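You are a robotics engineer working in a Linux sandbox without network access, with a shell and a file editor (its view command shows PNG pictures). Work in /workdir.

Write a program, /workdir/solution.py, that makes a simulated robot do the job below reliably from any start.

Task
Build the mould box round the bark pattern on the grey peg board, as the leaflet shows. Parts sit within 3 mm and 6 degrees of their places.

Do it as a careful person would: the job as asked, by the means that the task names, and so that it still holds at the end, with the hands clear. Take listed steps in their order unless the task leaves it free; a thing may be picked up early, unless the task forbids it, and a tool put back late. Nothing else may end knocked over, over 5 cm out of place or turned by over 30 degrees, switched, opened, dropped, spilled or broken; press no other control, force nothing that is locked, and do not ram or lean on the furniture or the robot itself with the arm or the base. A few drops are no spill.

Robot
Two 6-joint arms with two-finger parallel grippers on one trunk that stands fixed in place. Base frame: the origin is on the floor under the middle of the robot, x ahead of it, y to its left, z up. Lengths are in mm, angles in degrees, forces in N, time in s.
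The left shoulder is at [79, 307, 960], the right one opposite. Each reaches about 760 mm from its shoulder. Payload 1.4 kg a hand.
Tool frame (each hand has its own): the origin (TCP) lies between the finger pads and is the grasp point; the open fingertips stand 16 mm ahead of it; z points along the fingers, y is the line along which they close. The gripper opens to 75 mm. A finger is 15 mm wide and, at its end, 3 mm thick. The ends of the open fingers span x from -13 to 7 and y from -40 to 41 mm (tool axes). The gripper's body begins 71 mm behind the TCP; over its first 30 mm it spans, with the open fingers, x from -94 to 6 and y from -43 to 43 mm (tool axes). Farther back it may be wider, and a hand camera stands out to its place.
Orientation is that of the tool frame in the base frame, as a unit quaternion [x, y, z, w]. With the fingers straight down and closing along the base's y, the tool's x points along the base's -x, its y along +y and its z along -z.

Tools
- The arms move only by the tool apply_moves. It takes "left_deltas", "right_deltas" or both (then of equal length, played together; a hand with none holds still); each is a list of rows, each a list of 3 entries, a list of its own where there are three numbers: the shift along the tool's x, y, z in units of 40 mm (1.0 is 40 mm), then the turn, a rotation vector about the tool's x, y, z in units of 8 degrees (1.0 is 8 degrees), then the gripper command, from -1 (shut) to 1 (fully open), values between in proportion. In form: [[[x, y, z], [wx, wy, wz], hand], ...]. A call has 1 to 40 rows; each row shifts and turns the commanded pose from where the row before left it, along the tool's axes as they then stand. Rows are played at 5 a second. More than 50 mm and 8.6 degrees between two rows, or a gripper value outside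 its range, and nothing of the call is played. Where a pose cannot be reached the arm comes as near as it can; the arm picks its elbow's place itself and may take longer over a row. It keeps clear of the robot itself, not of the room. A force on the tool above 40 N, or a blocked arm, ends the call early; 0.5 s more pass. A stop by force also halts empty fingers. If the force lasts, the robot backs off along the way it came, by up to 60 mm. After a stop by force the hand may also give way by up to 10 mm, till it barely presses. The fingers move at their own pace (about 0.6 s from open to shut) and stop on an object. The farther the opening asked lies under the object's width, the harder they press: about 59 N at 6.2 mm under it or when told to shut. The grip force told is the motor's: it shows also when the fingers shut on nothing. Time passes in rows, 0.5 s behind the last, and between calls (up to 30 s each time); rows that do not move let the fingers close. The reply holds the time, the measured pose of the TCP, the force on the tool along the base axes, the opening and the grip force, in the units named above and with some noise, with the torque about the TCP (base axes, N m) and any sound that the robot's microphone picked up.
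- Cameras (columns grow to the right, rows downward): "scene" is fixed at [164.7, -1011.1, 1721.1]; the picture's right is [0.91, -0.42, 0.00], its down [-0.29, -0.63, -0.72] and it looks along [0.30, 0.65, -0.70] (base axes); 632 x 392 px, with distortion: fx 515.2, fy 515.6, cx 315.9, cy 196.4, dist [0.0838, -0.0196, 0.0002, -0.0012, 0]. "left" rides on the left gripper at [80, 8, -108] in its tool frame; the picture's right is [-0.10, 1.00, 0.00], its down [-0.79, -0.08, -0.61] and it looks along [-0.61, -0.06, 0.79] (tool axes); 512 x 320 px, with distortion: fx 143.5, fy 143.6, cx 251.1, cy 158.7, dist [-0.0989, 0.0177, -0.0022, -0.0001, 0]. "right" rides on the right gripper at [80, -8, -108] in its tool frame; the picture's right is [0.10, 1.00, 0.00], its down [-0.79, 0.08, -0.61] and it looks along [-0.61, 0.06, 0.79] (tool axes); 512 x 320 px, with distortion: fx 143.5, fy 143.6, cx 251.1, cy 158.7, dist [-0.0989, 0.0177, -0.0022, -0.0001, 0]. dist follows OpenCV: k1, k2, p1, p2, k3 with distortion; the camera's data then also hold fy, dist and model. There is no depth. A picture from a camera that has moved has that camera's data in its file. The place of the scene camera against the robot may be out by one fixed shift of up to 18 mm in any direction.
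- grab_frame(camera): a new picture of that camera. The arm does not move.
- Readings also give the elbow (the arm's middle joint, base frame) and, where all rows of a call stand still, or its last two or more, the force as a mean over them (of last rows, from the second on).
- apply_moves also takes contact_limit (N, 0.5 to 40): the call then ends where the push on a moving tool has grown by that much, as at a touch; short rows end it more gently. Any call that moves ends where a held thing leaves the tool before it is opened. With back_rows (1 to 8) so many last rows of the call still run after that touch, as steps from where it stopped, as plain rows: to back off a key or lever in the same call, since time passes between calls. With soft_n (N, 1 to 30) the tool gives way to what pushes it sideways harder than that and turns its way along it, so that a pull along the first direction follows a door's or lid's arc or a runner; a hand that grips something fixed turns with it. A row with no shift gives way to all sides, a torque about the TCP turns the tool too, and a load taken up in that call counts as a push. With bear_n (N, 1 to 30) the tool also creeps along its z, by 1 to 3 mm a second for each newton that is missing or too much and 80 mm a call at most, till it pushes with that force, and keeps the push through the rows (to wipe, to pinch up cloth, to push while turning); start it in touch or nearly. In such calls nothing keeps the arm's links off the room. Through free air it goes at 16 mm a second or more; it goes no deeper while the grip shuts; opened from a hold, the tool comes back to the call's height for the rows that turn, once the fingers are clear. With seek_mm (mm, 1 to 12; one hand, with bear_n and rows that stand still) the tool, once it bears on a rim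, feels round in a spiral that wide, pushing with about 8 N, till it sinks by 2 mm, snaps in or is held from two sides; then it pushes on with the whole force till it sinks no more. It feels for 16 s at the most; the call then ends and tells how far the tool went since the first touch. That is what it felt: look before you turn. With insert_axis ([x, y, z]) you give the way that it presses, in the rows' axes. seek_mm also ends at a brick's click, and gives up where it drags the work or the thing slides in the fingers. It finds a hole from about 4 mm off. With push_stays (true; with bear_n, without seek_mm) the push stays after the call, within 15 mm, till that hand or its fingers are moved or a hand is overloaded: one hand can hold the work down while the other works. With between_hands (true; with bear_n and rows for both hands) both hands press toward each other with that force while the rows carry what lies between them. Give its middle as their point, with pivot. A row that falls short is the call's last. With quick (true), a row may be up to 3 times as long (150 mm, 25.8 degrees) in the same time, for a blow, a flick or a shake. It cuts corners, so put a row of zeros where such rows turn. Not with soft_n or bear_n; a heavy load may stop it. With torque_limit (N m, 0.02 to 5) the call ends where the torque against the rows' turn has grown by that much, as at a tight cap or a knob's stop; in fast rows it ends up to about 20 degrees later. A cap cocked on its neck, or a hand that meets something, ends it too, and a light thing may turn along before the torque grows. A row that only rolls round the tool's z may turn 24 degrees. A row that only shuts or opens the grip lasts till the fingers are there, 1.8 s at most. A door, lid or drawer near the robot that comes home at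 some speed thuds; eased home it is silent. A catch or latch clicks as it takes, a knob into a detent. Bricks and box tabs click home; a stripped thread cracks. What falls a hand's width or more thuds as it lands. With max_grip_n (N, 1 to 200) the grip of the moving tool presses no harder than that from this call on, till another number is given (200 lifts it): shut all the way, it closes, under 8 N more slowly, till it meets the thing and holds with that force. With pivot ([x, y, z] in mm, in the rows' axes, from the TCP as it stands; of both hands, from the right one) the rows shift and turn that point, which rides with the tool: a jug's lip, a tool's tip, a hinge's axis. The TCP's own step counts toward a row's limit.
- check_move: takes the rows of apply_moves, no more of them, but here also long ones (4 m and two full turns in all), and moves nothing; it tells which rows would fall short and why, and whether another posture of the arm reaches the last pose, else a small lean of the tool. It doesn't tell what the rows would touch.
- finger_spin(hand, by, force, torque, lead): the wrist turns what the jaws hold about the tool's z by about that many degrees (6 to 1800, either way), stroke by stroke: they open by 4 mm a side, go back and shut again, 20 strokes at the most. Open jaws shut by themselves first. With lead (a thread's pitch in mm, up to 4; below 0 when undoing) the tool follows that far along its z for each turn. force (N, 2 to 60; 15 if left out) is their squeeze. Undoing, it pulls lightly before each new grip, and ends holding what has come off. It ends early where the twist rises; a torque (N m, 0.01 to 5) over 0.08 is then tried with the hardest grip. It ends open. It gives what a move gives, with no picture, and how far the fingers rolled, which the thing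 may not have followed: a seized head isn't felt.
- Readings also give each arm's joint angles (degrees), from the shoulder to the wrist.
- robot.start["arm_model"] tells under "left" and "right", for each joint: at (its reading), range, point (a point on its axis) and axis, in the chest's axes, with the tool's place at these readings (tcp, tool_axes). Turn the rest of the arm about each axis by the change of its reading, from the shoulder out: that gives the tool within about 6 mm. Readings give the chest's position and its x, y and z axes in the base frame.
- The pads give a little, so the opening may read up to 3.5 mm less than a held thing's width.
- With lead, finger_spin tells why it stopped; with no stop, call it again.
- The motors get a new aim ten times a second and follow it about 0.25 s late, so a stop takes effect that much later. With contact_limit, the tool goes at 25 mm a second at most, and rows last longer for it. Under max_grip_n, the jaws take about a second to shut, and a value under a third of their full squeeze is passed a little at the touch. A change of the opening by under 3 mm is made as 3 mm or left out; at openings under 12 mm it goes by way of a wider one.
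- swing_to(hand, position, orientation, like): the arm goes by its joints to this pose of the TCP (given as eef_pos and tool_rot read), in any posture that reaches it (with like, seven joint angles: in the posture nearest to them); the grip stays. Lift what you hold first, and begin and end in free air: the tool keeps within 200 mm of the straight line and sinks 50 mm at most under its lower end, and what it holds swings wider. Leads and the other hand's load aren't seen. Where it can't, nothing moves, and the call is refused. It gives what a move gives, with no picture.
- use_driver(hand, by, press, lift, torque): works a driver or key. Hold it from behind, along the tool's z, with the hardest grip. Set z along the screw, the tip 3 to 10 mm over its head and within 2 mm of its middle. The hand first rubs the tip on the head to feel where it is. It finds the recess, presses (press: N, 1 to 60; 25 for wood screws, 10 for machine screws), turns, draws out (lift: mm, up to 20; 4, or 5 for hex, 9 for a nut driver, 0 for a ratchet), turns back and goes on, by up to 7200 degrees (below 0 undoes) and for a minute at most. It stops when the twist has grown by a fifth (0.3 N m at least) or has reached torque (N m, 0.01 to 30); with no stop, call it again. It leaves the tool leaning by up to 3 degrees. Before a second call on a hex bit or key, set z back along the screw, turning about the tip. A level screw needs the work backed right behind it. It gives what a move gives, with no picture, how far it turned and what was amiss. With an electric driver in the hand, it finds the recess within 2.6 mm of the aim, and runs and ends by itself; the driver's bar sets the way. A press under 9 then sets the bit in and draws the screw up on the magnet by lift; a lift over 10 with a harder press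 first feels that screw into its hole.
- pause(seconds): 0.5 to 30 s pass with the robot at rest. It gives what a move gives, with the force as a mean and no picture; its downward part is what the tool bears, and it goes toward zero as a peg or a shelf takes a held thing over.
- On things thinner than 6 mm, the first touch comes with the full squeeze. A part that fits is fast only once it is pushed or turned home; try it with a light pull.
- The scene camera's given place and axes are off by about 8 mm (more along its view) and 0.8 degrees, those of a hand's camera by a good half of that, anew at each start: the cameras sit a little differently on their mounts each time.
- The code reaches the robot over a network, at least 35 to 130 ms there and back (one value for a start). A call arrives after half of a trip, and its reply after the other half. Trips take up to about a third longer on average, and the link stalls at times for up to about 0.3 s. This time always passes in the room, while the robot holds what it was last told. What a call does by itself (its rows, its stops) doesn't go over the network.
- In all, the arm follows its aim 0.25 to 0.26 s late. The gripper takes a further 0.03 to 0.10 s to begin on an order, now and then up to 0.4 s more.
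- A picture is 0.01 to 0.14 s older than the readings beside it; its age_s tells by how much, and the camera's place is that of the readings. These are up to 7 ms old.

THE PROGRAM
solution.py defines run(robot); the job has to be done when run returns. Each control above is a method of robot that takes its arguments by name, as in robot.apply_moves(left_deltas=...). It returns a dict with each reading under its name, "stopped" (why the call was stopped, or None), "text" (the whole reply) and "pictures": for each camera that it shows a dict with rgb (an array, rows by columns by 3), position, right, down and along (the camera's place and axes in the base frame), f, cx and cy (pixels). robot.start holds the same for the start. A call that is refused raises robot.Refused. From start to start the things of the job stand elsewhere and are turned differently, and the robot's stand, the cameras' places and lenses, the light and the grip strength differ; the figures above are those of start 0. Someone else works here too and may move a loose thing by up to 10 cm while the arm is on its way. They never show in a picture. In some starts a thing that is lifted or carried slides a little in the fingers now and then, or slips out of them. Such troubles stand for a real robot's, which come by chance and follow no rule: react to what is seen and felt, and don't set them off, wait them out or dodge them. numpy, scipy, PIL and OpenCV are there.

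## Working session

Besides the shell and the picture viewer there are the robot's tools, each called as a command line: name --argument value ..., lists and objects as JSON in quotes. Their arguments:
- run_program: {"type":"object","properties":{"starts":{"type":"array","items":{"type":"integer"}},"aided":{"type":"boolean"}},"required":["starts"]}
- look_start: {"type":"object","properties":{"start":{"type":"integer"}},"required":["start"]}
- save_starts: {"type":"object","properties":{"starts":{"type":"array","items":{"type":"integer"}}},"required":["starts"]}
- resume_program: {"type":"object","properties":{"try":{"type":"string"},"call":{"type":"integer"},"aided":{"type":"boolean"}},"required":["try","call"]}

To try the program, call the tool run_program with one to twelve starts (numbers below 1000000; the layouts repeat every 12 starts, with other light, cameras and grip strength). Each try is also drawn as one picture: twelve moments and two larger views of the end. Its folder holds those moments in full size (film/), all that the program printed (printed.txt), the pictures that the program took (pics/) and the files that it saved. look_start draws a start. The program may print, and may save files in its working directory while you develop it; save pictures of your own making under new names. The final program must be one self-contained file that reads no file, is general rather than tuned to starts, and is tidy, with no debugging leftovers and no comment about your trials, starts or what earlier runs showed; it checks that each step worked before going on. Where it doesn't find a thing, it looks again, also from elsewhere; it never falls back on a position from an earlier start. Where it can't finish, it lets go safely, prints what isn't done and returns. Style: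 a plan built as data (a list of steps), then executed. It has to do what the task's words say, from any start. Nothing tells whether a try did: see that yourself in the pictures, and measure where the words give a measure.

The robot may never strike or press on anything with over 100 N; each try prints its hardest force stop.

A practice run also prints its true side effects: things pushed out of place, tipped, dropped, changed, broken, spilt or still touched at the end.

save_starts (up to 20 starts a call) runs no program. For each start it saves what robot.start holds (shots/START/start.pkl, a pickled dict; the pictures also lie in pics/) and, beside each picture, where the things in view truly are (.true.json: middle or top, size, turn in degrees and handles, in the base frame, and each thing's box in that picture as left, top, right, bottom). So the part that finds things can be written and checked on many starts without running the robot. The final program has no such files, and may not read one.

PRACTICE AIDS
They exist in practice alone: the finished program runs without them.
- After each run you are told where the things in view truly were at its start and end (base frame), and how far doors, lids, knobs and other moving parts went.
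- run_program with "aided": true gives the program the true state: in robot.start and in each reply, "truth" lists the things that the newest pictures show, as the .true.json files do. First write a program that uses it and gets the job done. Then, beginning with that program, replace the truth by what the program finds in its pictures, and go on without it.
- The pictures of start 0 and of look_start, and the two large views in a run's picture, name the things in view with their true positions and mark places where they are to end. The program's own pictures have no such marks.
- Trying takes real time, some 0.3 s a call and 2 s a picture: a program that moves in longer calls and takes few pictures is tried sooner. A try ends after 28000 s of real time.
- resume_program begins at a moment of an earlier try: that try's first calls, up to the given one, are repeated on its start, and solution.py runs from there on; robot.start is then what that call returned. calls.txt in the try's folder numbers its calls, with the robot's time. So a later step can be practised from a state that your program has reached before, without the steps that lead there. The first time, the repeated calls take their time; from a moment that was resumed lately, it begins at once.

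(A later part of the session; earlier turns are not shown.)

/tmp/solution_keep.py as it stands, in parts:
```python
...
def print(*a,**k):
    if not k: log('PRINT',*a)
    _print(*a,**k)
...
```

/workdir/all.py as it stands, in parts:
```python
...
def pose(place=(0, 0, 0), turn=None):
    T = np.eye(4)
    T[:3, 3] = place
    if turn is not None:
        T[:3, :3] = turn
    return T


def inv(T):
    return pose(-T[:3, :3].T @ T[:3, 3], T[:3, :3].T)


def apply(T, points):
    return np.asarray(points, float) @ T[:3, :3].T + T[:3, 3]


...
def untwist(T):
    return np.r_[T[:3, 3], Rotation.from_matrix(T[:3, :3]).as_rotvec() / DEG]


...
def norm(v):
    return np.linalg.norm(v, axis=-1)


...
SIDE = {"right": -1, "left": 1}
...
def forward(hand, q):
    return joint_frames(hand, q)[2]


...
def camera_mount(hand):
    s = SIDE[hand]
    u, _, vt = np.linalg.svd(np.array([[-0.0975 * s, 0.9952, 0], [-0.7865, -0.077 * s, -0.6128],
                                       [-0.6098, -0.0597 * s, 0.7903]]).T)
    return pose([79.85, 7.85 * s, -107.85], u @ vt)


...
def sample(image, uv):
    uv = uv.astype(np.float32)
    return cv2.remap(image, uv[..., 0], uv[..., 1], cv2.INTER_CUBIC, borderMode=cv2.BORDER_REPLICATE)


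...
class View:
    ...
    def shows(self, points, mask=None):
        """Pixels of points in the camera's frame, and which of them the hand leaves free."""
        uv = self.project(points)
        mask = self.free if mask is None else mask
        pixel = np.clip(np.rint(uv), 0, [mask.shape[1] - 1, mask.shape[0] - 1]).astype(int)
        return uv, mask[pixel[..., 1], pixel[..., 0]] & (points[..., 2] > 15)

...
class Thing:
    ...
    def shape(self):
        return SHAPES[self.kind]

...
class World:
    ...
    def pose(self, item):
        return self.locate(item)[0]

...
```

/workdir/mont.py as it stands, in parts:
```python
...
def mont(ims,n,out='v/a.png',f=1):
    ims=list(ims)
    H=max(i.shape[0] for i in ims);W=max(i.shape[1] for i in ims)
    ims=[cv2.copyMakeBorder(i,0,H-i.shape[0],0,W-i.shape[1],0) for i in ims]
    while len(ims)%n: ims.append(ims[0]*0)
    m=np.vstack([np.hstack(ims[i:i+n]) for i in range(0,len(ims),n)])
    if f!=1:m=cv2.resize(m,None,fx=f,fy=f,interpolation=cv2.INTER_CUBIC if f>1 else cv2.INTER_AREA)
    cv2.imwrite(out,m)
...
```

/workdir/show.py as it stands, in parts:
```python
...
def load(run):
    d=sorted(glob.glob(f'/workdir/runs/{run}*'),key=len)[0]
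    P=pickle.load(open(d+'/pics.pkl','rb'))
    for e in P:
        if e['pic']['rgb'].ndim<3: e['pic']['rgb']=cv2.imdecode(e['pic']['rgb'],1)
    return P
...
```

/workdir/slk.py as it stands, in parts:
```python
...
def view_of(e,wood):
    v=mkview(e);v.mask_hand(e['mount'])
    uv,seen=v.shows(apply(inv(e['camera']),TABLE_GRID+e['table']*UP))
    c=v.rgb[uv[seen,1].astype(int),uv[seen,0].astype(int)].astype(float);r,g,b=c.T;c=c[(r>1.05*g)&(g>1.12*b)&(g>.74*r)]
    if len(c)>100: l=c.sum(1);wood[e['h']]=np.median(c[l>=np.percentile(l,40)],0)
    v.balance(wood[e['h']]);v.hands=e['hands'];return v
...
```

```bash
cd /workdir && export OMP_NUM_THREADS=1 OPENBLAS_NUM_THREADS=1; cat > t85.py <<'E'
from show import *
for run in ['022_start38','017_start2','022_start4','022_start42']:
    P=pickle.load(open(f'runs/{run}/pics.pkl','rb'));D=[]
    for i,e in enumerate(P):
        p=e['pic'];C=pose(p['position'],np.array([p['right'],p['down'],p['along']]).T)
        M=inv(forward(e['h'],e['joints']))@C
        D.append(untwist(inv(camera_mount(e['h']))@M))
    D=np.array(D)
    for h in SIDE:
        k=[i for i,e in enumerate(P) if e['h']==h];m=np.median(D[k],0);d=D[k]-m
        print(run,h,m,d.std(0))
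        for i,x in zip(k,d):
            if norm(x[:3])>1 or norm(x[3:])>0.25: print('   ',i,x,P[i]['joints'],P[i]['lag'],P[i]['pic'].get('age_s'))
print(P[0]['pic'].keys())
E
python3 t85.py
```

```text
022_start38 right [-0.16 -0.01  0.21  0.08  0.01 -0.06] [0.16 0.22 0.15 0.05 0.04 0.03]
022_start38 left [-1.09  1.32 -0.28  0.07  0.01 -0.07] [0.7  0.26 0.48 0.05 0.03 0.04]
    9 [ 1.21  0.54  0.55 -0.12  0.02  0.01] [-39.02  33.03  67.85  68.55  11.22  44.51] [-0.36  0.52 -0.32 -0.29  0.4   0.45] 0.023
    13 [ 0.05 -0.8  -1.15  0.03  0.    0.03] [-21.92  22.65  83.45  69.45 -14.21 -71.55] [-0.24  0.65 -0.57 -0.16 -0.54 -0.39] 0.051
    70 [ 2.6   0.31  0.4  -0.09  0.03  0.09] [-38.67   8.16 121.53  46.55  23.93  87.87] [-0.09  0.61  0.03 -0.1   0.59  0.69] 0.042
    72 [ 2.49  0.24  0.57 -0.12  0.02  0.11] [-38.69   8.2  121.51  46.58  23.9   87.86] [-0.06  0.58  0.05 -0.13  0.61  0.71] 0.019
    74 [ 2.18  0.21  0.46 -0.08  0.01  0.09] [-38.75   8.25 121.55  46.55  23.95  87.88] [-0.01  0.52  0.01 -0.1   0.57  0.69] 0.029
    75 [ 1.61 -0.49  1.27 -0.05  0.07  0.01] [-46.7   66.04  36.55  33.05  42.18  40.75] [-0.28  0.54 -0.08 -0.7   0.47  0.54] 0.05
    76 [ 1.95 -0.16  1.86 -0.11  0.    0.16] [-46.91  70.35  37.95  29.15  41.94  41.6 ] [-0.27  0.59 -0.45 -0.21 -0.34  0.21] 0.019
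    77 [ 1.64 -0.03  1.73 -0.09  0.02  0.07] [-46.5   70.65  40.15  28.15  41.13  41.59] [ 0.18 -1.26 -1.51  0.22  0.26  0.04] 0.024
017_start2 right [ 0.17  0.01  0.17  0.06 -0.02  0.  ] [1.57 1.12 0.59 0.14 0.32 0.28]
    37 [-0.14  0.38  1.03 -0.18 -0.02 -0.05] [17.24 44.32 73.58 42.34 -4.85 -7.76] [ 0.03  0.77 -0.46 -0.92  0.34  0.56] 0.088
    50 [ 0.79  3.09  0.51 -0.53  0.1   0.16] [38.71 36.45 78.55 47.37  9.71 25.2 ] [ 0.14 -0.64 -1.95  0.63  0.64  0.25] 0.103
    64 [ 0.42 -2.5   1.51  0.35 -0.06 -0.09] [21.1  58.78 41.88 58.94  7.17 18.41] [ 0.11  0.79  0.77 -1.17  0.44  0.4 ] 0.105
    73 [ 0.23 -1.28  0.55  0.11 -0.04  0.  ] [20.99 59.05 41.65 59.14  6.95 18.32] [ 0.07  0.48  0.78 -1.3   0.62  0.5 ] 0.096
    74 [ 0.72 -0.94 -0.8   0.15 -0.04  0.19] [  5.98  69.04  33.25  23.27 -50.13 -30.5 ] [ 0.1   0.38  2.04 -0.84 -0.35 -0.16] 0.096
    80 [ 0.59 -1.33 -0.58  0.14  0.03  0.16] [  6.11  77.75  30.55  22.45 -48.29 -29.85] [-0.25  2.74 -2.32  2.18 -0.46 -0.43] 0.091
    81 [-0.53  0.74  0.8  -0.14  0.05 -0.16] [  5.93  80.35  26.55  25.15 -47.57 -29.69] [-0.1  -1.99  1.5  -2.12 -0.14  0.24] 0.113
    82 [ 1.58  2.09  2.17 -0.41 -0.08  0.38] [ 56.73  28.13 103.89   0.61  37.97  24.97] [ 0.13 -1.25 -1.3  -1.73  1.13  0.17] 0.097
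    99 [-0.4  -1.43  0.11  0.15 -0.09 -0.17] [ 33.68   8.43 122.67  39.3   19.8   55.6 ] [ 0.12  0.45  0.65 -0.72  0.44  0.31] 0.106
    109 [ 0.22 -1.52  0.57  0.25  0.01 -0.12] [21.12 58.75 41.25 58.95  7.43 18.71] [ 0.13  0.85  0.41 -0.57  0.61  0.26] 0.106
    111 [ 0.06 -2.28  0.87  0.35 -0.05 -0.15] [21.12 58.75 41.25 58.95  7.43 18.71] [ 0.13  0.85  0.41 -0.57  0.61  0.26] 0.108
    120 [-0.43  0.52  1.26 -0.24 -0.05  0.03] [24.71 50.18 58.6  49.76 -1.58 -0.72] [ 0.11  0.75 -0.68 -0.61  0.5   0.38] 0.109
    135 [-0.44 -1.11  0.27  0.14 -0.05 -0.05] [40.59 57.28 52.25 48.35 12.3  26.19] [-0.24  0.72  0.4  -0.53 -0.17  0.33] 0.1
    140 [ 0.02 -2.5  -1.38  0.5   0.01 -0.1 ] [ 9.72 69.95 37.05 31.05 12.3  12.35] [ 0.41  0.94 -0.59  0.13  0.39  0.37] 0.118
    142 [-0.5   1.61 -0.34 -0.32 -0.03  0.02] [ 8.88 62.22 52.69 17.3   8.3   6.97] [-0.24  0.36 -0.55  0.65 -0.31 -0.2 ] 0.115
    147 [-0.48 -0.97 -0.73  0.16 -0.04 -0.07] [10.78 67.05 45.75 24.85 17.72 16.02] [-0.35  0.81 -0.72 -0.37  0.36 -0.17] 0.12
    149 [14.86  7.95 -3.73 -0.61  3.03  2.59] [44.19 32.   90.33 19.32 28.59 22.81] [ 1.59 -0.91 -2.47 -0.9  -3.4   1.04] 0.108
017_start2 left [ 0.99  1.18 -0.46  0.04 -0.04  0.01] [0.55 0.74 0.79 0.07 0.06 0.06]
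    13 [-0.85  0.63  0.73  0.06  0.1   0.04] [-21.93  22.77  83.35  69.55 -14.42 -71.47] [-0.17  0.53 -0.47 -0.26 -0.28 -0.47] 0.105
    14 [ 0.16 -0.94 -1.41 -0.02  0.01  0.03] [-28.9   39.25  79.25  52.35  12.41  65.81] [-0.17  0.85 -0.75  0.06  0.51  0.37] 0.12
    15 [-0.32 -1.11 -0.65 -0.01 -0.02 -0.01] [-28.62  41.82  82.98  46.72  12.42  65.96] [ 0.37  0.73  0.48 -0.6   0.59  0.22] 0.105
    16 [ 0.07 -0.9  -1.18 -0.06 -0.04  0.05] [-29.22  42.47  91.15  35.15  11.82  60.99] [-0.87 -0.95  0.77  0.42 -0.42 -0.61] 0.096
    17 [ 0.09 -0.51 -1.13  0.02  0.05  0.01] [-29.87  40.87  94.07  33.08  11.04  56.88] [-1.25 -1.02  0.68  0.66 -0.08 -0.16] 0.109
    18 [-0.67 -0.41 -1.18  0.06  0.22 -0.06] [-30.58  39.47  96.59  31.31  10.24  52.9 ] [-1.55 -1.21  0.88  0.39  0.25  0.44] 0.105
    19 [-0.05 -0.31 -1.15  0.    0.08  0.  ] [-31.16  37.97  99.4   29.08   9.81  49.55] [-1.9  -1.19  0.61  0.96  1.1   0.82] 0.114
    20 [ 0.1  -0.62 -0.83  0.05 -0.04  0.06] [-32.01  37.11 100.77  28.73   9.54  47.11] [-1.92 -1.2   0.63  1.91  1.86  1.42] 0.107
    21 [-0.56 -0.32 -0.93  0.02 -0.07  0.02] [-32.62  36.33 102.16  28.34   9.78  47.52] [-1.9  -1.32  0.84  2.38  2.42  2.5 ] 0.103
    22 [-0.16 -0.79 -1.17  0.07 -0.05 -0.09] [-32.88  35.8  103.13  28.06  10.15  48.59] [-1.73 -1.03  0.39  3.12  2.76  2.83] 0.102
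    23 [ 0.42 -1.28 -1.99 -0.06  0.22 -0.08] [-32.11  36.24 102.57  29.    11.2   49.49] [ 0.11  0.65 -0.48  3.02  2.05  2.31] 0.107
    24 [-0.04 -0.54 -0.88 -0.07 -0.   -0.01] [-32.4   36.3  102.49  28.52  10.17  48.1 ] [-0.54  0.67 -0.39 -0.42 -0.37  0.28] 0.116
    25 [-0.13 -0.74 -0.78 -0.01  0.01 -0.01] [-32.41  36.29 102.48  28.55  10.28  48.18] [-0.66  0.67  0.55  0.65 -0.47  0.95] 0.111
    26 [-0.   -0.81 -0.77 -0.01  0.04 -0.02] [-32.47  36.28 102.52  28.57  10.24  48.21] [-0.75  0.68  0.52  0.85 -0.49  1.63] 0.09
    27 [ 0.08 -0.64 -1.22 -0.    0.08 -0.02] [-32.48  36.28 102.5   28.59  10.28  48.29] [-0.85  0.73  0.55  1.07 -0.53  2.26] 0.092
    34 [-0.14  0.97  0.55 -0.03 -0.   -0.04] [-31.89  51.85  70.85  44.15 -11.31 -40.25] [-0.07  0.32  0.41 -0.86  0.38  0.57] 0.109
    44 [-0.31  0.18  1.08 -0.   -0.03  0.  ] [-12.41  41.65  76.35  34.65  -6.5  -10.  ] [-0.21  0.59 -0.32 -0.48 -0.27 -0.24] 0.108
    46 [-0.58  0.47  1.2  -0.06 -0.05  0.  ] [-12.41  41.65  76.35  34.65  -6.5  -10.  ] [-0.21  0.59 -0.32 -0.48 -0.27 -0.24] 0.099
    51 [-1.42 -1.31 -1.2   0.02  0.    0.05] [-47.13  12.3  116.9   48.6   -1.18 104.18] [-0.33  0.49  0.4  -0.36 -0.28  0.41] 0.11
    53 [-1.42 -1.37 -0.74  0.   -0.08  0.06] [-47.13  12.3  116.9   48.6   -1.18 104.18] [-0.33  0.49  0.4  -0.36 -0.28  0.41] 0.103
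    55 [-1.53 -1.19  0.25 -0.02 -0.25  0.05] [-47.13  12.3  116.9   48.6   -1.18 104.18] [-0.33  0.49  0.4  -0.36 -0.28  0.41] 0.093
    57 [-1.63 -3.21 -0.42  0.11 -0.08 -0.35] [-46.81  70.05  37.25  29.45  42.39  41.4 ] [-0.22  1.61 -1.43  0.59  0.28  0.41] 0.11
    59 [ 0.2  -0.13  1.58  0.08  0.03  0.01] [-29.39  24.81 101.95   3.95 -32.22 -24.86] [ 0.25 -1.14 -0.06 -1.47 -0.94 -0.7 ] 0.114
    61 [ 0.15  0.21  1.39  0.09 -0.03  0.05] [-29.82  33.9  107.35  -9.74 -33.62 -25.8 ] [-0.18  0.41  0.22 -1.31 -0.68 -0.39] 0.109
    63 [-0.05 -0.18  1.48  0.04 -0.04 -0.02] [-29.73  31.63 106.26  -8.45 -33.95 -25.25] [ 0.11 -0.96 -0.5   0.6  -0.01 -0.1 ] 0.118
    65 [-0.39  0.63  0.84  0.04 -0.01  0.01] [-21.52  48.85  60.05  50.95 -12.1  -29.75] [ 0.23  1.05 -1.38  0.97  0.32 -0.42] 0.103
    68 [-0.14 -1.08  1.72  0.31  0.15  0.09] [-22.57  49.99  51.21  59.1  -11.97 -30.3 ] [ 0.24  0.35 -0.46 -0.07  0.25  0.41] 0.112
    88 [-1.04  0.98  0.46 -0.2  -0.05  0.05] [-12.1   50.    57.76  69.11  -1.1  -10.33] [-0.31  0.8  -0.85  0.19 -0.38 -0.45] 0.1
    90 [-1.22  1.08  0.68 -0.24 -0.05  0.06] [-12.1   50.    57.76  69.11  -1.1  -10.33] [-0.31  0.8  -0.85  0.19 -0.38 -0.45] 0.106
    94 [-0.27 -0.59 -0.88  0.05 -0.07 -0.01] [-34.18  27.3   89.81  41.67  16.84  44.08] [-0.2  -1.1   0.62 -0.45  0.38  0.42] 0.114
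    96 [ 0.12 -0.44 -0.9   0.02  0.02 -0.01] [-34.39  29.25  94.15  35.8   17.27  43.92] [-0.18  0.46  0.59 -0.77  0.53 -0.23] 0.118
    98 [ 0.5  -0.19 -1.    0.    0.02 -0.03] [-34.24  31.55  97.25  29.75  16.9   43.58] [ 0.25 -0.8  -0.46  0.42  0.09  0.03] 0.104
    110 [ 0.   -0.96 -0.58  0.08 -0.   -0.04] [-21.88  56.45  54.45  49.35  25.14  55.  ] [-0.11 -1.18 -0.37  0.35 -0.14  0.01] 0.118
    121 [ 0.37  1.05  0.31 -0.07  0.04  0.05] [ 7.79 63.72 33.15 59.05 11.31 31.45] [ 0.02  0.    0.61 -0.41  0.53  0.4 ] 0.094
    122 [ 0.43 -0.61  0.79 -0.09  0.08  0.08] [ 7.83 62.45 43.25 49.55 12.07 31.84] [-0.02 -0.6   0.18 -0.46  0.14  0.26] 0.109
    124 [0.34 0.73 1.   0.01 0.03 0.03] [-37.91  50.65  46.75  62.55 -18.64 -43.7 ] [-0.07 -1.25  0.86 -0.86 -0.72 -0.42] 0.11
    126 [ 0.07  0.63  0.86 -0.01  0.05 -0.05] [-37.89  50.01  55.36  55.48 -19.02 -44.19] [-0.09 -0.99 -0.12 -0.34 -0.8  -0.63] 0.09
    136 [-0.94  0.84  0.32 -0.03 -0.01  0.04] [-12.57  24.5  100.62  52.91  -1.05 -35.93] [-0.41  0.72 -0.86  0.15 -0.58 -0.39] 0.113
    138 [-1.54  1.21  0.23 -0.12 -0.07  0.05] [-12.57  24.5  100.62  52.91  -1.05 -35.93] [-0.41  0.72 -0.86  0.15 -0.58 -0.39] 0.109
    150 [-0.91  1.01  0.37 -0.09 -0.07 -0.02] [-12.92  24.66 100.05  53.65  -1.35 -36.32] [-0.08  0.46 -0.46 -0.24 -0.36 -0.1 ] 0.117
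    152 [-0.98  1.16  0.49 -0.11 -0.08 -0.03] [-12.92  24.66 100.05  53.65  -1.35 -36.32] [-0.08  0.46 -0.46 -0.24 -0.36 -0.1 ] 0.09
    155 [-1.16  1.42  0.58 -0.16 -0.09 -0.03] [-12.92  24.66 100.05  53.65  -1.35 -36.32] [-0.08  0.46 -0.46 -0.24 -0.36 -0.1 ] 0.089
    157 [-1.48  1.6   0.86 -0.21 -0.09 -0.03] [-12.92  24.66 100.05  53.65  -1.35 -36.32] [-0.08  0.46 -0.46 -0.24 -0.36 -0.1 ] 0.11
    162 [-0.96 -0.77 -1.1   0.   -0.03 -0.01] [-25.8   17.01 105.29  60.73  23.41 101.68] [-0.16  0.66 -0.54 -0.24  0.64  0.77] 0.116
    164 [-0.61 -0.66 -1.06  0.   -0.04  0.04] [-25.8   17.01 105.29  60.73  23.41 101.68] [-0.16  0.66 -0.54 -0.24  0.64  0.77] 0.101
    167 [ 0.17 -0.56 -0.98  0.01 -0.04  0.13] [-25.8   17.01 105.29  60.73  23.41 101.68] [-0.16  0.66 -0.54 -0.24  0.64  0.77] 0.11
    169 [ 1.24 -0.14 -0.9  -0.01 -0.08  0.25] [-25.8   17.01 105.29  60.73  23.41 101.68] [-0.16  0.66 -0.54 -0.24  0.64  0.77] 0.106
    170 [-0.14 -1.17 -1.1  -0.03  0.02 -0.06] [-24.1   44.28  62.44  68.09   6.7   72.1 ] [-0.3   0.76 -0.67  0.12  0.18  0.32] 0.087
    172 [-0.61  0.54  0.6   0.05  0.04  0.06] [-37.79  44.65  61.55  68.96  -8.57 -71.  ] [-0.38  0.78 -0.62  0.48 -0.44 -0.49] 0.106
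    173 [-0.21 -1.06 -1.19 -0.04  0.06  0.  ] [-24.49  44.37  62.43  68.26   6.6   72.39] [ 0.27 -0.81 -0.09  0.05  0.32  0.21] 0.1
    185 [ 0.22 -0.71 -1.23 -0.03 -0.01 -0.  ] [-40.79  30.77  70.84  65.17   9.51  45.19] [-0.16  0.46 -0.27 -0.29  0.59  0.41] 0.109
    189 [-0.61  0.89  0.98  0.03  0.06  0.04] [-23.49  20.27  86.24  67.09 -15.8  -70.65] [-0.07  0.66 -0.61 -0.48 -0.22 -0.26] 0.107
022_start4 right [ 0.1  -0.09  0.03 -0.06  0.   -0.06] [0.19 0.21 0.19 0.09 0.06 0.1 ]
    7 [-0.18  0.16  0.11  0.06  0.11  0.22] [11.21 18.57 91.5  68.66 14.4  80.38] [ 0.36 -0.33 -0.36  0.51  0.65  0.48] 0.039
    151 [-0.18 -0.06 -0.27 -0.02  0.14  0.22] [ 50.29  16.43 111.88  57.18  21.98 101.42] [ 0.32  0.65 -0.32 -0.07  0.57  0.7 ] 0.045
    153 [-0.   -0.01 -0.17  0.06  0.11  0.22] [ 50.38  16.44 111.87  57.18  22.08 101.45] [ 0.23  0.64 -0.32 -0.07  0.47  0.67] 0.036
    172 [-0.1   0.5   0.45  0.2   0.01 -0.16] [ 34.31  50.53  59.95  69.15 -41.92 -90.05] [ 0.01  0.55 -0.45 -0.03 -0.57 -0.36] 0.047
022_start4 left [-0.03  0.89 -1.56 -0.08  0.05  0.05] [0.93 0.53 0.51 0.08 0.05 0.1 ]
    8 [-0.07 -1.05 -0.43 -0.02  0.05 -0.  ] [-32.29  22.99  84.22  73.47   0.26 -22.4 ] [-0.07  0.23 -0.07 -0.42 -0.5  -0.37] 0.044
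    9 [-1.48  0.15  0.44  0.23  0.09  0.02] [-38.98  33.    67.93  68.89  11.49  44.74] [-0.36  0.31  0.07 -0.63  0.13  0.21] 0.041
    12 [-0.63 -1.04 -0.32  0.05  0.04 -0.01] [-12.54  14.81  92.92  73.5   -0.29  17.36] [-0.15 -0.77  0.44  0.23 -0.23  0.47] 0.041
    13 [ 1.23 -0.42  0.03 -0.05 -0.12 -0.15] [-21.93  22.83  83.18  69.61 -14.33 -71.68] [-0.17  0.47 -0.29 -0.32 -0.37 -0.27] 0.041
    22 [ 1.04 -0.12 -0.12 -0.1  -0.07 -0.08] [-30.1   56.51  66.75  46.95 -18.68 -58.41] [ 0.58 -2.37  1.39  5.61 -0.79 -2.66] 0.03
    23 [ 1.1  -0.27 -0.08 -0.05 -0.05 -0.15] [-30.1   56.02  67.75  45.65 -18.7  -58.7 ] [ 0.96 -1.94  0.5   0.2  -1.28 -2.61] 0.049
    24 [ 1.14  0.03 -0.1  -0.06 -0.02 -0.11] [-30.08  56.53  66.95  46.35 -18.73 -58.69] [ 1.31  0.84 -0.71  0.68 -1.77 -2.62] 0.041
    25 [ 0.99 -0.2  -0.23 -0.04 -0.04 -0.05] [-30.01  56.6   66.72  46.56 -18.73 -58.73] [ 1.61  0.76 -0.69 -0.79 -2.29 -2.58] 0.046
    26 [ 1.02 -0.05  0.04 -0.04 -0.02 -0.12] [-29.99  56.61  66.65  46.55 -18.74 -58.73] [ 1.96 -0.89 -0.62 -1.15 -2.82 -2.59] 0.038
    27 [ 1.02 -0.33 -0.05 -0.06 -0.02 -0.07] [-29.89  56.32  67.18  46.08 -18.49 -58.6 ] [ 2.21 -0.73 -0.2  -1.09 -3.61 -2.72] 0.023
    28 [ 1.   -0.49 -0.29 -0.02  0.01 -0.03] [-29.9   51.78  59.15  59.16 -18.16 -57.95] [ 0.02 -0.81 -0.66  0.54 -0.34  0.35] 0.04
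    68 [-1.41  1.04  1.75  0.23  0.04  0.03] [-60.73  60.55  41.75  67.05  25.48  61.21] [-0.17  0.93 -0.63  0.07  0.5   0.51] 0.024
    70 [-1.22  1.28  1.81  0.25  0.03  0.12] [-60.72  60.65  41.65  67.05  25.55  61.25] [-0.18  0.83 -0.53  0.07  0.43  0.47] 0.033
    71 [ 1.79  0.27  1.32  0.04 -0.08 -0.14] [-15.9   22.03 112.27  50.94 -37.64 -92.44] [-0.32  0.58  0.2  -0.06 -0.75 -0.69] 0.048
    72 [ 1.87  0.38  0.86  0.05 -0.05 -0.13] [-16.12  28.64 116.9   39.54 -38.3  -93.3 ] [-0.16  1.06 -0.13 -0.21 -0.53 -0.49] 0.05
    73 [ 1.38  0.47  1.06  0.07 -0.09 -0.24] [-15.53  30.61 116.98  38.24 -37.44 -92.75] [ 0.25 -1.16 -0.68  0.35  0.13  0.12] 0.033
    74 [ 1.14 -0.16  0.29 -0.04 -0.03 -0.01] [-31.08  68.25  29.95  62.45 -31.6  -56.19] [-0.08 -0.24  0.22 -0.93 -0.04  0.63] 0.039
    84 [ 1.27 -0.9   0.1   0.06 -0.05 -0.07] [-16.03  44.87  71.55  65.65   2.3  -66.44] [-0.25  0.57 -0.25 -0.32 -0.25 -0.21] 0.043
    86 [ 1.29 -0.4  -0.05  0.01 -0.14 -0.11] [-16.09  44.95  71.55  65.65   2.3  -66.5 ] [-0.19  0.49 -0.25 -0.32 -0.25 -0.15] 0.021
    88 [ 1.19 -0.67  0.1  -0.   -0.1  -0.14] [-16.11  45.    71.38  65.72   2.3  -66.45] [-0.17  0.44 -0.08 -0.38 -0.25 -0.2 ] 0.034
    106 [ 1.54 -0.28  0.14 -0.08 -0.1  -0.12] [-35.41   3.11 128.37  49.03 -22.09 -85.02] [-0.07  0.65  0.11 -0.23 -0.49 -0.41] 0.018
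    108 [ 1.35 -0.11  0.18 -0.04 -0.05 -0.14] [-35.45   3.22 128.47  49.   -22.17 -85.31] [-0.03  0.55  0.01 -0.2  -0.42 -0.12] 0.05
    109 [-1.25  0.22  0.12  0.08  0.01  0.11] [-36.81  20.3  114.98   7.4    8.72   5.7 ] [-0.21  0.64  0.   -0.09  0.18 -0.34] 0.025
    110 [-0.96  0.57  0.18  0.08  0.04  0.13] [-37.02  26.97 119.13  -3.55   7.92   5.54] [-0.25  0.56  0.37 -0.39 -0.53 -0.17] 0.017
    114 [-1.07  0.39  0.26  0.12  0.02  0.16] [-10.2   63.34  48.16  41.89  31.1   41.66] [-0.18  0.07  1.37 -2.34  0.98  0.  ] 0.024
    116 [-1.28  0.31  0.59  0.07 -0.04  0.13] [-10.12  61.81  47.26  43.03  31.2   41.4 ] [ 0.   -1.03 -0.65  0.61 -0.01  0.06] 0.038
    122 [ 1.15 -0.44 -0.24 -0.07  0.   -0.02] [-21.09   6.34 126.08  32.24 -15.1  -43.33] [-0.18  0.56  0.51 -0.69 -0.48 -0.32] 0.039
    125 [-1.24  0.54  1.16  0.13 -0.    0.08] [-26.5   17.47 124.23  -9.17  43.55  29.31] [-0.    0.67  0.29 -0.55  0.52  0.11] 0.034
    126 [-1.31  0.61  1.25  0.21 -0.07  0.11] [-26.13  28.01 127.95 -23.35  43.29  29.41] [ 0.03  0.82  0.71 -1.22 -0.52  0.2 ] 0.029
    127 [-1.    0.76  1.22  0.15 -0.04  0.12] [-26.47  29.51 128.39 -24.72  42.41  29.5 ] [-0.11 -1.24 -1.01 -0.13  0.    0.13] 0.029
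    128 [-0.94  0.41  0.94  0.11 -0.04  0.14] [-13.49  70.05  27.55  34.13  39.45  26.76] [ 0.09 -0.16  0.44 -1.86 -0.1  -0.53] 0.031
    130 [-1.25  0.65  0.81  0.13 -0.06  0.06] [-13.83  72.    40.81  17.98  39.85  26.38] [-0.32  0.04  0.65 -1.98  0.78 -0.36] 0.045
    132 [-0.76  1.09  0.78  0.1  -0.07  0.11] [-13.89  73.29  39.51  15.69  39.57  26.46] [ 0.17  0.27 -0.12 -1.5  -0.21 -0.06] 0.049
    134 [-0.61  0.82  0.7   0.09 -0.06  0.15] [-13.89  72.3   40.46  18.14  39.62  26.7 ] [ 0.12 -1.6   0.88  0.77 -0.06  0.22] 0.044
    136 [-0.85  1.09  1.18  0.1  -0.03  0.2 ] [-13.69  69.54  41.95  18.05  40.35  26.64] [-0.01 -0.81 -1.44  1.2  -0.06  0.07] 0.025
    141 [-1.38  0.29 -0.1   0.1   0.07  0.02] [-27.47  52.12  50.75  52.25  18.2   27.72] [-0.03  0.36 -0.27 -0.09  0.5   0.34] 0.035
    143 [-1.53 -0.07  0.22  0.21  0.01  0.04] [-27.1   51.65  57.85  44.95  18.45  28.02] [ 0.31 -1.27  1.11 -0.91  0.55  0.37] 0.04
    145 [-1.3   0.11  0.42  0.13  0.05  0.13] [-27.09  52.54  63.46  37.74  18.35  27.85] [-0.14 -0.74 -1.27  1.04 -0.17 -0.04] 0.019
    152 [-1.22 -0.16  0.1   0.08  0.04  0.08] [-35.1   35.37  93.53  32.47  10.49  18.83] [ 0.07 -0.82 -1.08  0.9   0.01 -0.04] 0.019
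    157 [-0.97  0.61  0.76  0.09 -0.04  0.17] [-11.99  66.82  26.75  48.1   35.63  34.36] [-0.12  1.04 -0.8   0.57  0.62  0.26] 0.037
    159 [-0.7   1.51  1.06  0.03 -0.05  0.27] [-12.01  63.95  39.15  39.05  36.31  34.19] [-0.16 -0.28 -0.58 -0.72  0.78 -0.41] 0.049
    161 [-1.3   0.47  0.64  0.14  0.    0.14] [-11.98  65.25  45.95  30.55  36.82  34.15] [-0.11 -0.64 -1.94  1.41 -0.14  0.02] 0.039
    166 [ 1.01  0.24  0.01 -0.01 -0.   -0.1 ] [-26.19  55.78  41.45  63.75 -25.7  -51.41] [-0.03  0.64 -0.96  0.39 -0.59 -0.26] 0.027
    170 [ 1.01 -0.07 -0.04 -0.01 -0.01 -0.1 ] [-26.3   55.9   55.48  49.92 -27.02 -51.75] [ 0.11 -1.57  0.49 -0.33 -0.04 -0.02] 0.044
    176 [ 0.71 -1.23 -0.54 -0.04 -0.01  0.  ] [-12.6   55.88  48.55  78.28   2.52 -37.49] [-0.21  1.   -0.9  -0.05 -0.56 -0.5 ] 0.04
    178 [ 0.64 -1.24 -0.45 -0.06 -0.03 -0.  ] [-12.6   55.9   48.52  78.3    2.52 -37.5 ] [-0.2   0.98 -0.86 -0.07 -0.56 -0.5 ] 0.028
    180 [ 0.83 -0.88 -0.01 -0.01 -0.07 -0.08] [-12.71  56.01  48.28  78.3    2.37 -37.55] [-0.1   0.86 -0.62 -0.06 -0.41 -0.45] 0.042
    193 [ 0.89 -0.39 -0.25 -0.03 -0.01 -0.1 ] [-14.28  32.53  89.71  39.79 -13.31 -36.55] [-0.05  0.61 -0.26 -0.26 -0.53 -0.34] 0.035
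    198 [-0.8   0.44  0.71  0.05 -0.02  0.07] [-40.79  67.66  37.65  22.35  12.47   7.17] [-0.02  0.56 -0.62 -0.21  0.42 -0.28] 0.031
    199 [-0.54  0.93  0.64  0.06  0.02  0.1 ] [-40.59  68.69  42.36  16.31  12.05   7.3 ] [ 0.15  1.07  0.41 -0.63 -0.43  0.2 ] 0.043
    200 [-1.24  0.57  0.65  0.08 -0.05  0.15] [-40.52  68.75  44.75  13.75  12.5    7.22] [ 0.14 -0.57 -1.78  1.27  0.19  0.34] 0.043
    201 [ 0.72  0.89  0.12 -0.05 -0.06 -0.06] [-29.93  47.63  61.76  28.19 -33.64 -32.02] [ 0.2  -0.99  0.62 -0.62 -0.36 -0.14] 0.033
    205 [ 0.86  0.39  0.43 -0.04  0.01 -0.04] [-30.09  50.    68.58  18.65 -34.73 -31.23] [ 0.   -1.07 -0.85  0.78  0.08 -0.04] 0.02
    207 [-1.12  0.58  0.64  0.11  0.08  0.13] [-48.    53.57  51.32  45.36  16.19  22.39] [-0.03  0.66 -0.36  0.24  0.58  0.38] 0.044
    208 [-1.17  0.73  0.66  0.15  0.02  0.16] [-47.79  54.75  57.85  37.55  16.53  22.45] [ 0.15  0.62  0.51 -0.47  0.68  0.33] 0.05
    209 [-1.44  0.64  0.62  0.16  0.06  0.1 ] [-48.2   54.75  59.35  35.75  15.94  22.09] [-0.17 -0.99 -0.75  0.48 -0.24 -0.27] 0.022
    216 [-1.02  0.48  0.16  0.19  0.12  0.08] [-18.6   58.65  38.75  66.35   9.48  71.11] [ 0.3   0.87 -0.69  0.27  0.65  0.37] 0.021
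022_start42 right [ 0.15 -0.01  0.13  0.07  0.06  0.01] [0.17 0.24 0.17 0.05 0.04 0.04]
    81 [-0.02  0.99  0.24 -0.07  0.02  0.04] [-4.73 68.45 44.55 27.45 26.88 28.2 ] [ 0.14  0.54  0.16 -0.4   0.44  0.38] 0.029
022_start42 left [ 1.    1.1  -0.51  0.08  0.04 -0.03] [0.45 0.56 0.61 0.04 0.03 0.04]
    9 [ 0.04 -0.79 -0.92 -0.02  0.   -0.03] [-39.1   32.5   68.68  68.4   11.16  44.67] [-0.23  0.81 -0.68 -0.14  0.46  0.29] 0.034
    13 [-1.19  0.81  0.72 -0.03  0.02  0.01] [-21.7   22.7   83.49  69.47 -13.97 -71.3 ] [-0.41  0.6  -0.61 -0.18 -0.73 -0.65] 0.038
    60 [-0.47  0.25  0.91  0.02  0.07  0.06] [-25.98  50.41  60.94  52.58 -18.59 -47.45] [-0.36  0.45 -0.01 -0.25 -0.8  -0.38] 0.024
    62 [-0.45  0.54  0.79 -0.05  0.03  0.01] [-26.    50.51  60.85  52.64 -18.6  -47.48] [-0.33  0.36  0.08 -0.32 -0.79 -0.36] 0.039
    64 [-0.53  0.49  0.94  0.03  0.    0.  ] [-26.09  50.49  60.81  52.6  -18.7  -47.51] [-0.24  0.37  0.12 -0.27 -0.7  -0.33] 0.05
    69 [-1.23  0.86  0.95 -0.02  0.   -0.08] [ -50.48   40.45   74.65   70.14  -24.   -100.53] [ 0.09  0.25  0.08 -0.46 -0.43 -0.03] 0.053
    71 [-1.13  0.8   1.06 -0.04  0.01 -0.07] [ -50.48   40.45   74.65   70.13  -24.   -100.53] [ 0.09  0.25  0.08 -0.45 -0.43 -0.03] 0.037
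    73 [-0.97  0.94  0.98  0.02  0.04 -0.01] [ -50.5    40.5    74.66   70.04  -24.11 -100.54] [ 0.1   0.2   0.07 -0.35 -0.33 -0.02] 0.053
    100 [-1.25 -2.07 -0.33 -0.02 -0.13 -0.  ] [-48.53  34.42 102.5   46.23 -38.78  85.87] [-0.08  0.81 -0.77  0.1  -0.78  0.22] 0.023
    101 [-1.21 -2.26 -0.53 -0.05 -0.05 -0.04] [-48.1   43.25 106.75  32.75 -39.56  86.65] [ 0.18  0.62  0.44 -0.45 -0.71  0.24] 0.047
    102 [-1.15 -2.4  -0.69 -0.02 -0.07 -0.01] [-48.37  44.5  107.47  30.42 -39.47  86.89] [ 0.38 -1.09 -0.01  0.76 -0.83  0.08] 0.029
    116 [-0.51  0.01  1.07  0.01  0.05  0.09] [-38.2   58.65  36.75  74.55 -27.55 -67.17] [-0.12  0.75 -0.78  0.34 -0.8  -0.09] 0.055
    118 [-0.19  0.4   1.09 -0.01  0.02  0.1 ] [-37.91  57.59  45.65  66.49 -28.53 -67.51] [ 0.24 -1.25  0.62 -0.53 -0.91 -0.15] 0.036
    120 [-0.59  0.68  1.25 -0.02  0.02 -0.04] [-38.29  57.9   51.16  60.52 -28.42 -67.22] [-0.09 -1.18 -0.31  0.2   0.04 -0.09] 0.033
    144 [ 0.    0.25  1.03  0.06 -0.01  0.03] [-15.52  31.71  97.12  11.68  -4.45  -4.79] [-0.06 -0.48 -0.07 -0.14 -0.54 -0.45] 0.043
    173 [-0.92 -0.55 -0.89 -0.05 -0.06 -0.01] [-29.71  24.07 100.32  58.52  24.92  96.46] [-0.23  0.7  -0.74 -0.13  0.73  0.59] 0.023
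    175 [-0.86 -0.52 -0.97 -0.04 -0.03  0.  ] [-29.73  24.09 100.28  58.55  24.93  96.5 ] [-0.22  0.68 -0.7  -0.16  0.72  0.55] 0.032
    177 [-0.73 -0.27 -1.3  -0.05 -0.02 -0.06] [-29.81  24.09 100.22  58.47  24.95  96.53] [-0.13  0.68 -0.64 -0.08  0.69  0.52] 0.035
    182 [-1.05 -0.52 -1.16 -0.   -0.02 -0.06] [-31.55  32.8   82.6   66.44  25.35  94.39] [-0.14  0.56 -0.42 -0.13  0.64  0.64] 0.024
    184 [-1.05 -0.62 -1.21 -0.06  0.02 -0.08] [-31.59  32.78  82.61  66.42  25.3   94.42] [-0.1   0.58 -0.43 -0.1   0.69  0.61] 0.024
    186 [-0.78 -0.81 -0.96 -0.03 -0.04 -0.06] [-31.59  32.8   82.51  66.41  25.34  94.51] [-0.1   0.56 -0.33 -0.09  0.65  0.51] 0.03
dict_keys(['position', 'right', 'down', 'along', 'f', 'cx', 'cy', 'fy', 'dist', 'model', 'age_s', 'rgb'])
```

```bash
cd /workdir && export OMP_NUM_THREADS=1 OPENBLAS_NUM_THREADS=1; cat > edge.py <<'E'
from slk import *
import os
runs={}
for d in sorted(glob.glob('runs/*')):
    if os.path.exists(d+'/pics.pkl') and int(d[5:8])>=14: runs[int(d.split('start')[1].split('_')[0])%12]=d[5:]
print(runs)
G=np.stack(np.meshgrid(np.arange(150,950,5.),np.arange(-800,700,5.),[740.]),-1)[:,:,0];pts=G.reshape(-1,3);ims=[];out={}
for L,run in sorted(runs.items()):
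    P=load(run)[:14];wood={};w=np.zeros(len(pts));sh=np.zeros(len(pts));col=0;tot=1e-9
    later=load(run)[20]
    for e in P:
        v=view_of(e,wood);cam=e['camera'];local=apply(inv(cam),pts);uv,seen=v.shows(local);seen&=norm(local)<2*(cam[2,3]-740)
        l,b,r=sample(v.colour,uv.reshape(G.shape[0],-1,2)).reshape(-1,3).T
        w+=seen&(l>.62)&(abs(b)<.1)&(abs(r)<.07);sh+=seen;k=seen/norm(local)**6
        col=col+k[:,None]*sample(v.rgb,uv.reshape(G.shape[0],-1,2)).reshape(-1,3);tot=tot+k*1.0+1e-30
    bare=((w>=2)&(w>.3*sh)).reshape(G.shape[:2])
    im=np.clip((col/np.maximum(tot-1e-9,1e-30)[:,None]).reshape(*G.shape[:2],3)[...,::-1],0,255).astype(np.uint8).copy();im[bare]=im[bare]*.6+np.array([0,100,0])
    ims.append(lab(np.ascontiguousarray(im.transpose(1,0,2)[::-1,::-1]),str(L)))
mont([cv2.resize(i,None,fx=1.4,fy=1.4) for i in ims],3)
E
python3 edge.py
```

```text
{1: '019_start37', 3: '019_start39', 5: '019_start41', 0: '022_start48', 2: '022_start38', 4: '022_start4', 6: '022_start42', 7: '019_start43', 8: '019_start44', 9: '022_start45', 10: '019_start46', 11: '019_start47'}
```

View /workdir/v/a.png

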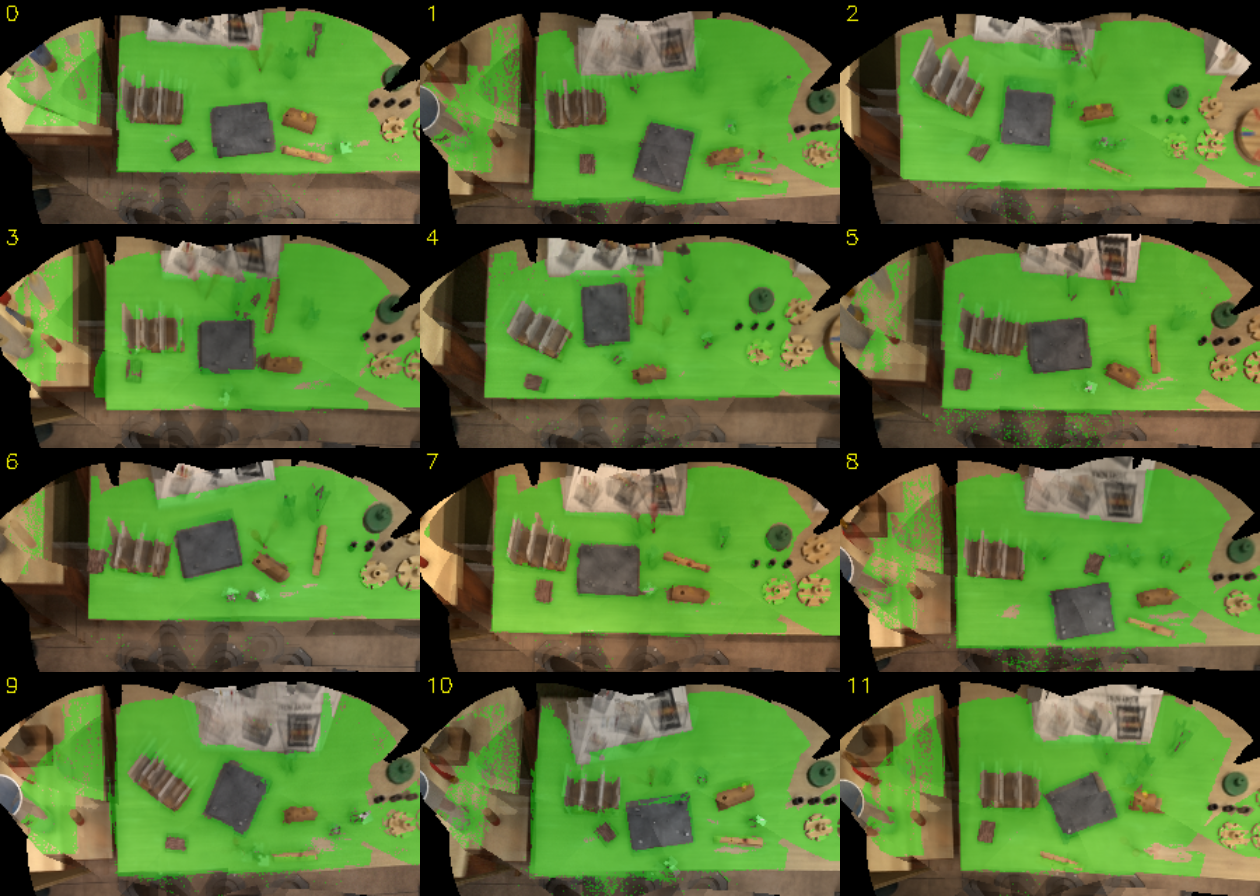

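```bash
cd /workdir && export OMP_NUM_THREADS=1 OPENBLAS_NUM_THREADS=1; rm -rf src_bak5; cp -r src src_bak5; cat > edge2.py <<'E'
from slk import *
import os
G=np.stack(np.meshgrid(np.arange(400,780,10.),np.arange(150,560,4.),[740.]),-1)[:,:,0];pts=G.reshape(-1,3)
for d in sorted(glob.glob('runs/*')):
    if not(os.path.exists(d+'/pics.pkl') and int(d[5:8])>=19): continue
    L=int(d.split('start')[1].split('_')[0])%12;P=load(d[5:]);out=[]
    for V in (P[:14],P[:14]+P[30:60]):
        wood={};w=np.zeros(len(pts));sh=np.zeros(len(pts))
        for e in V:
            if 'camera' not in e: continue
            v=view_of(e,wood);cam=e['camera'];local=apply(inv(cam),pts);uv,seen=v.shows(local);seen&=norm(local)<2*(cam[2,3]-740)
            l,b,r=sample(v.colour,uv[None])[0].T
            w+=seen&(l>.62)&(abs(b)<.1)&(abs(r)<.07);sh+=seen
        s=((w>=2)&(w>.3*sh)).reshape(G.shape[:2]).mean(1);k=np.argmin(np.r_[s>.2,False])
        out.append('%d min before %.2f after %s'%(G[k,0,1],s[:k-3].min(),s[k-3:k+5]))
    print(L,d[5:],' | '.join(out))
E
python3 edge2.py | sort -n | cut -c1-200
```

```text
0 022_start48 282 min before 0.53 after [0.76 0.61 0.24 0.   0.   0.   0.   0.  ] | 278 min before 0.53 after [0.71 0.71 0.34 0.13 0.   0.   0.   0.  ]
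1 019_start37 290 min before 0.53 after [1.   0.68 0.29 0.   0.   0.   0.   0.  ] | 290 min before 0.55 after [1.   0.68 0.29 0.   0.   0.   0.   0.  ]
2 022_start38 490 min before 0.45 after [0.79 0.29 0.21 0.05 0.   0.   0.   0.  ] | 490 min before 0.42 after [0.89 0.29 0.21 0.05 0.   0.   0.   0.  ]
3 019_start39 342 min before 0.26 after [0.26 0.24 0.21 0.18 0.16 0.13 0.11 0.08] | 334 min before 0.58 after [0.76 0.58 0.21 0.   0.   0.   0.   0.  ]
4 022_start16 462 min before 0.53 after [1.   0.79 0.61 0.16 0.   0.   0.   0.  ] | 462 min before 0.55 after [1.   0.79 0.61 0.16 0.   0.   0.   0.  ]
4 022_start4 462 min before 0.53 after [0.89 0.79 0.45 0.08 0.   0.   0.   0.  ] | 462 min before 0.55 after [0.89 0.79 0.45 0.08 0.   0.   0.   0.  ]
5 019_start41 334 min before 0.53 after [1.   0.53 0.29 0.11 0.   0.   0.   0.  ] | 334 min before 0.53 after [1.   0.84 0.26 0.   0.   0.   0.   0.  ]
6 022_start42 382 min before 0.55 after [0.76 0.74 0.47 0.   0.   0.   0.   0.  ] | 386 min before 0.61 after [0.71 0.55 0.34 0.   0.   0.   0.   0.  ]
7 019_start43 438 min before 0.29 after [0.84 0.71 0.29 0.18 0.   0.   0.   0.  ] | 438 min before 0.50 after [0.84 0.71 0.29 0.18 0.   0.   0.   0.  ]
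8 019_start44 286 min before 0.55 after [1.   0.95 0.39 0.18 0.03 0.   0.   0.  ] | 286 min before 0.63 after [1.   1.   0.37 0.18 0.   0.   0.   0.  ]
9 022_start45 298 min before 0.63 after [0.47 0.29 0.26 0.18 0.32 0.29 0.11 0.  ] | 298 min before 0.63 after [0.47 0.26 0.26 0.18 0.32 0.29 0.11 0.  ]
10 019_start46 306 min before 0.42 after [0.42 0.37 0.32 0.   0.   0.   0.   0.  ] | 306 min before 0.47 after [0.34 0.29 0.29 0.   0.   0.   0.   0.  ]
11 019_start47 274 min before 0.61 after [1.   1.   0.84 0.   0.   0.   0.   0.  ] | 274 min before 0.66 after [1.   1.   0.87 0.11 0.03 0.   0.   0.  ]
```

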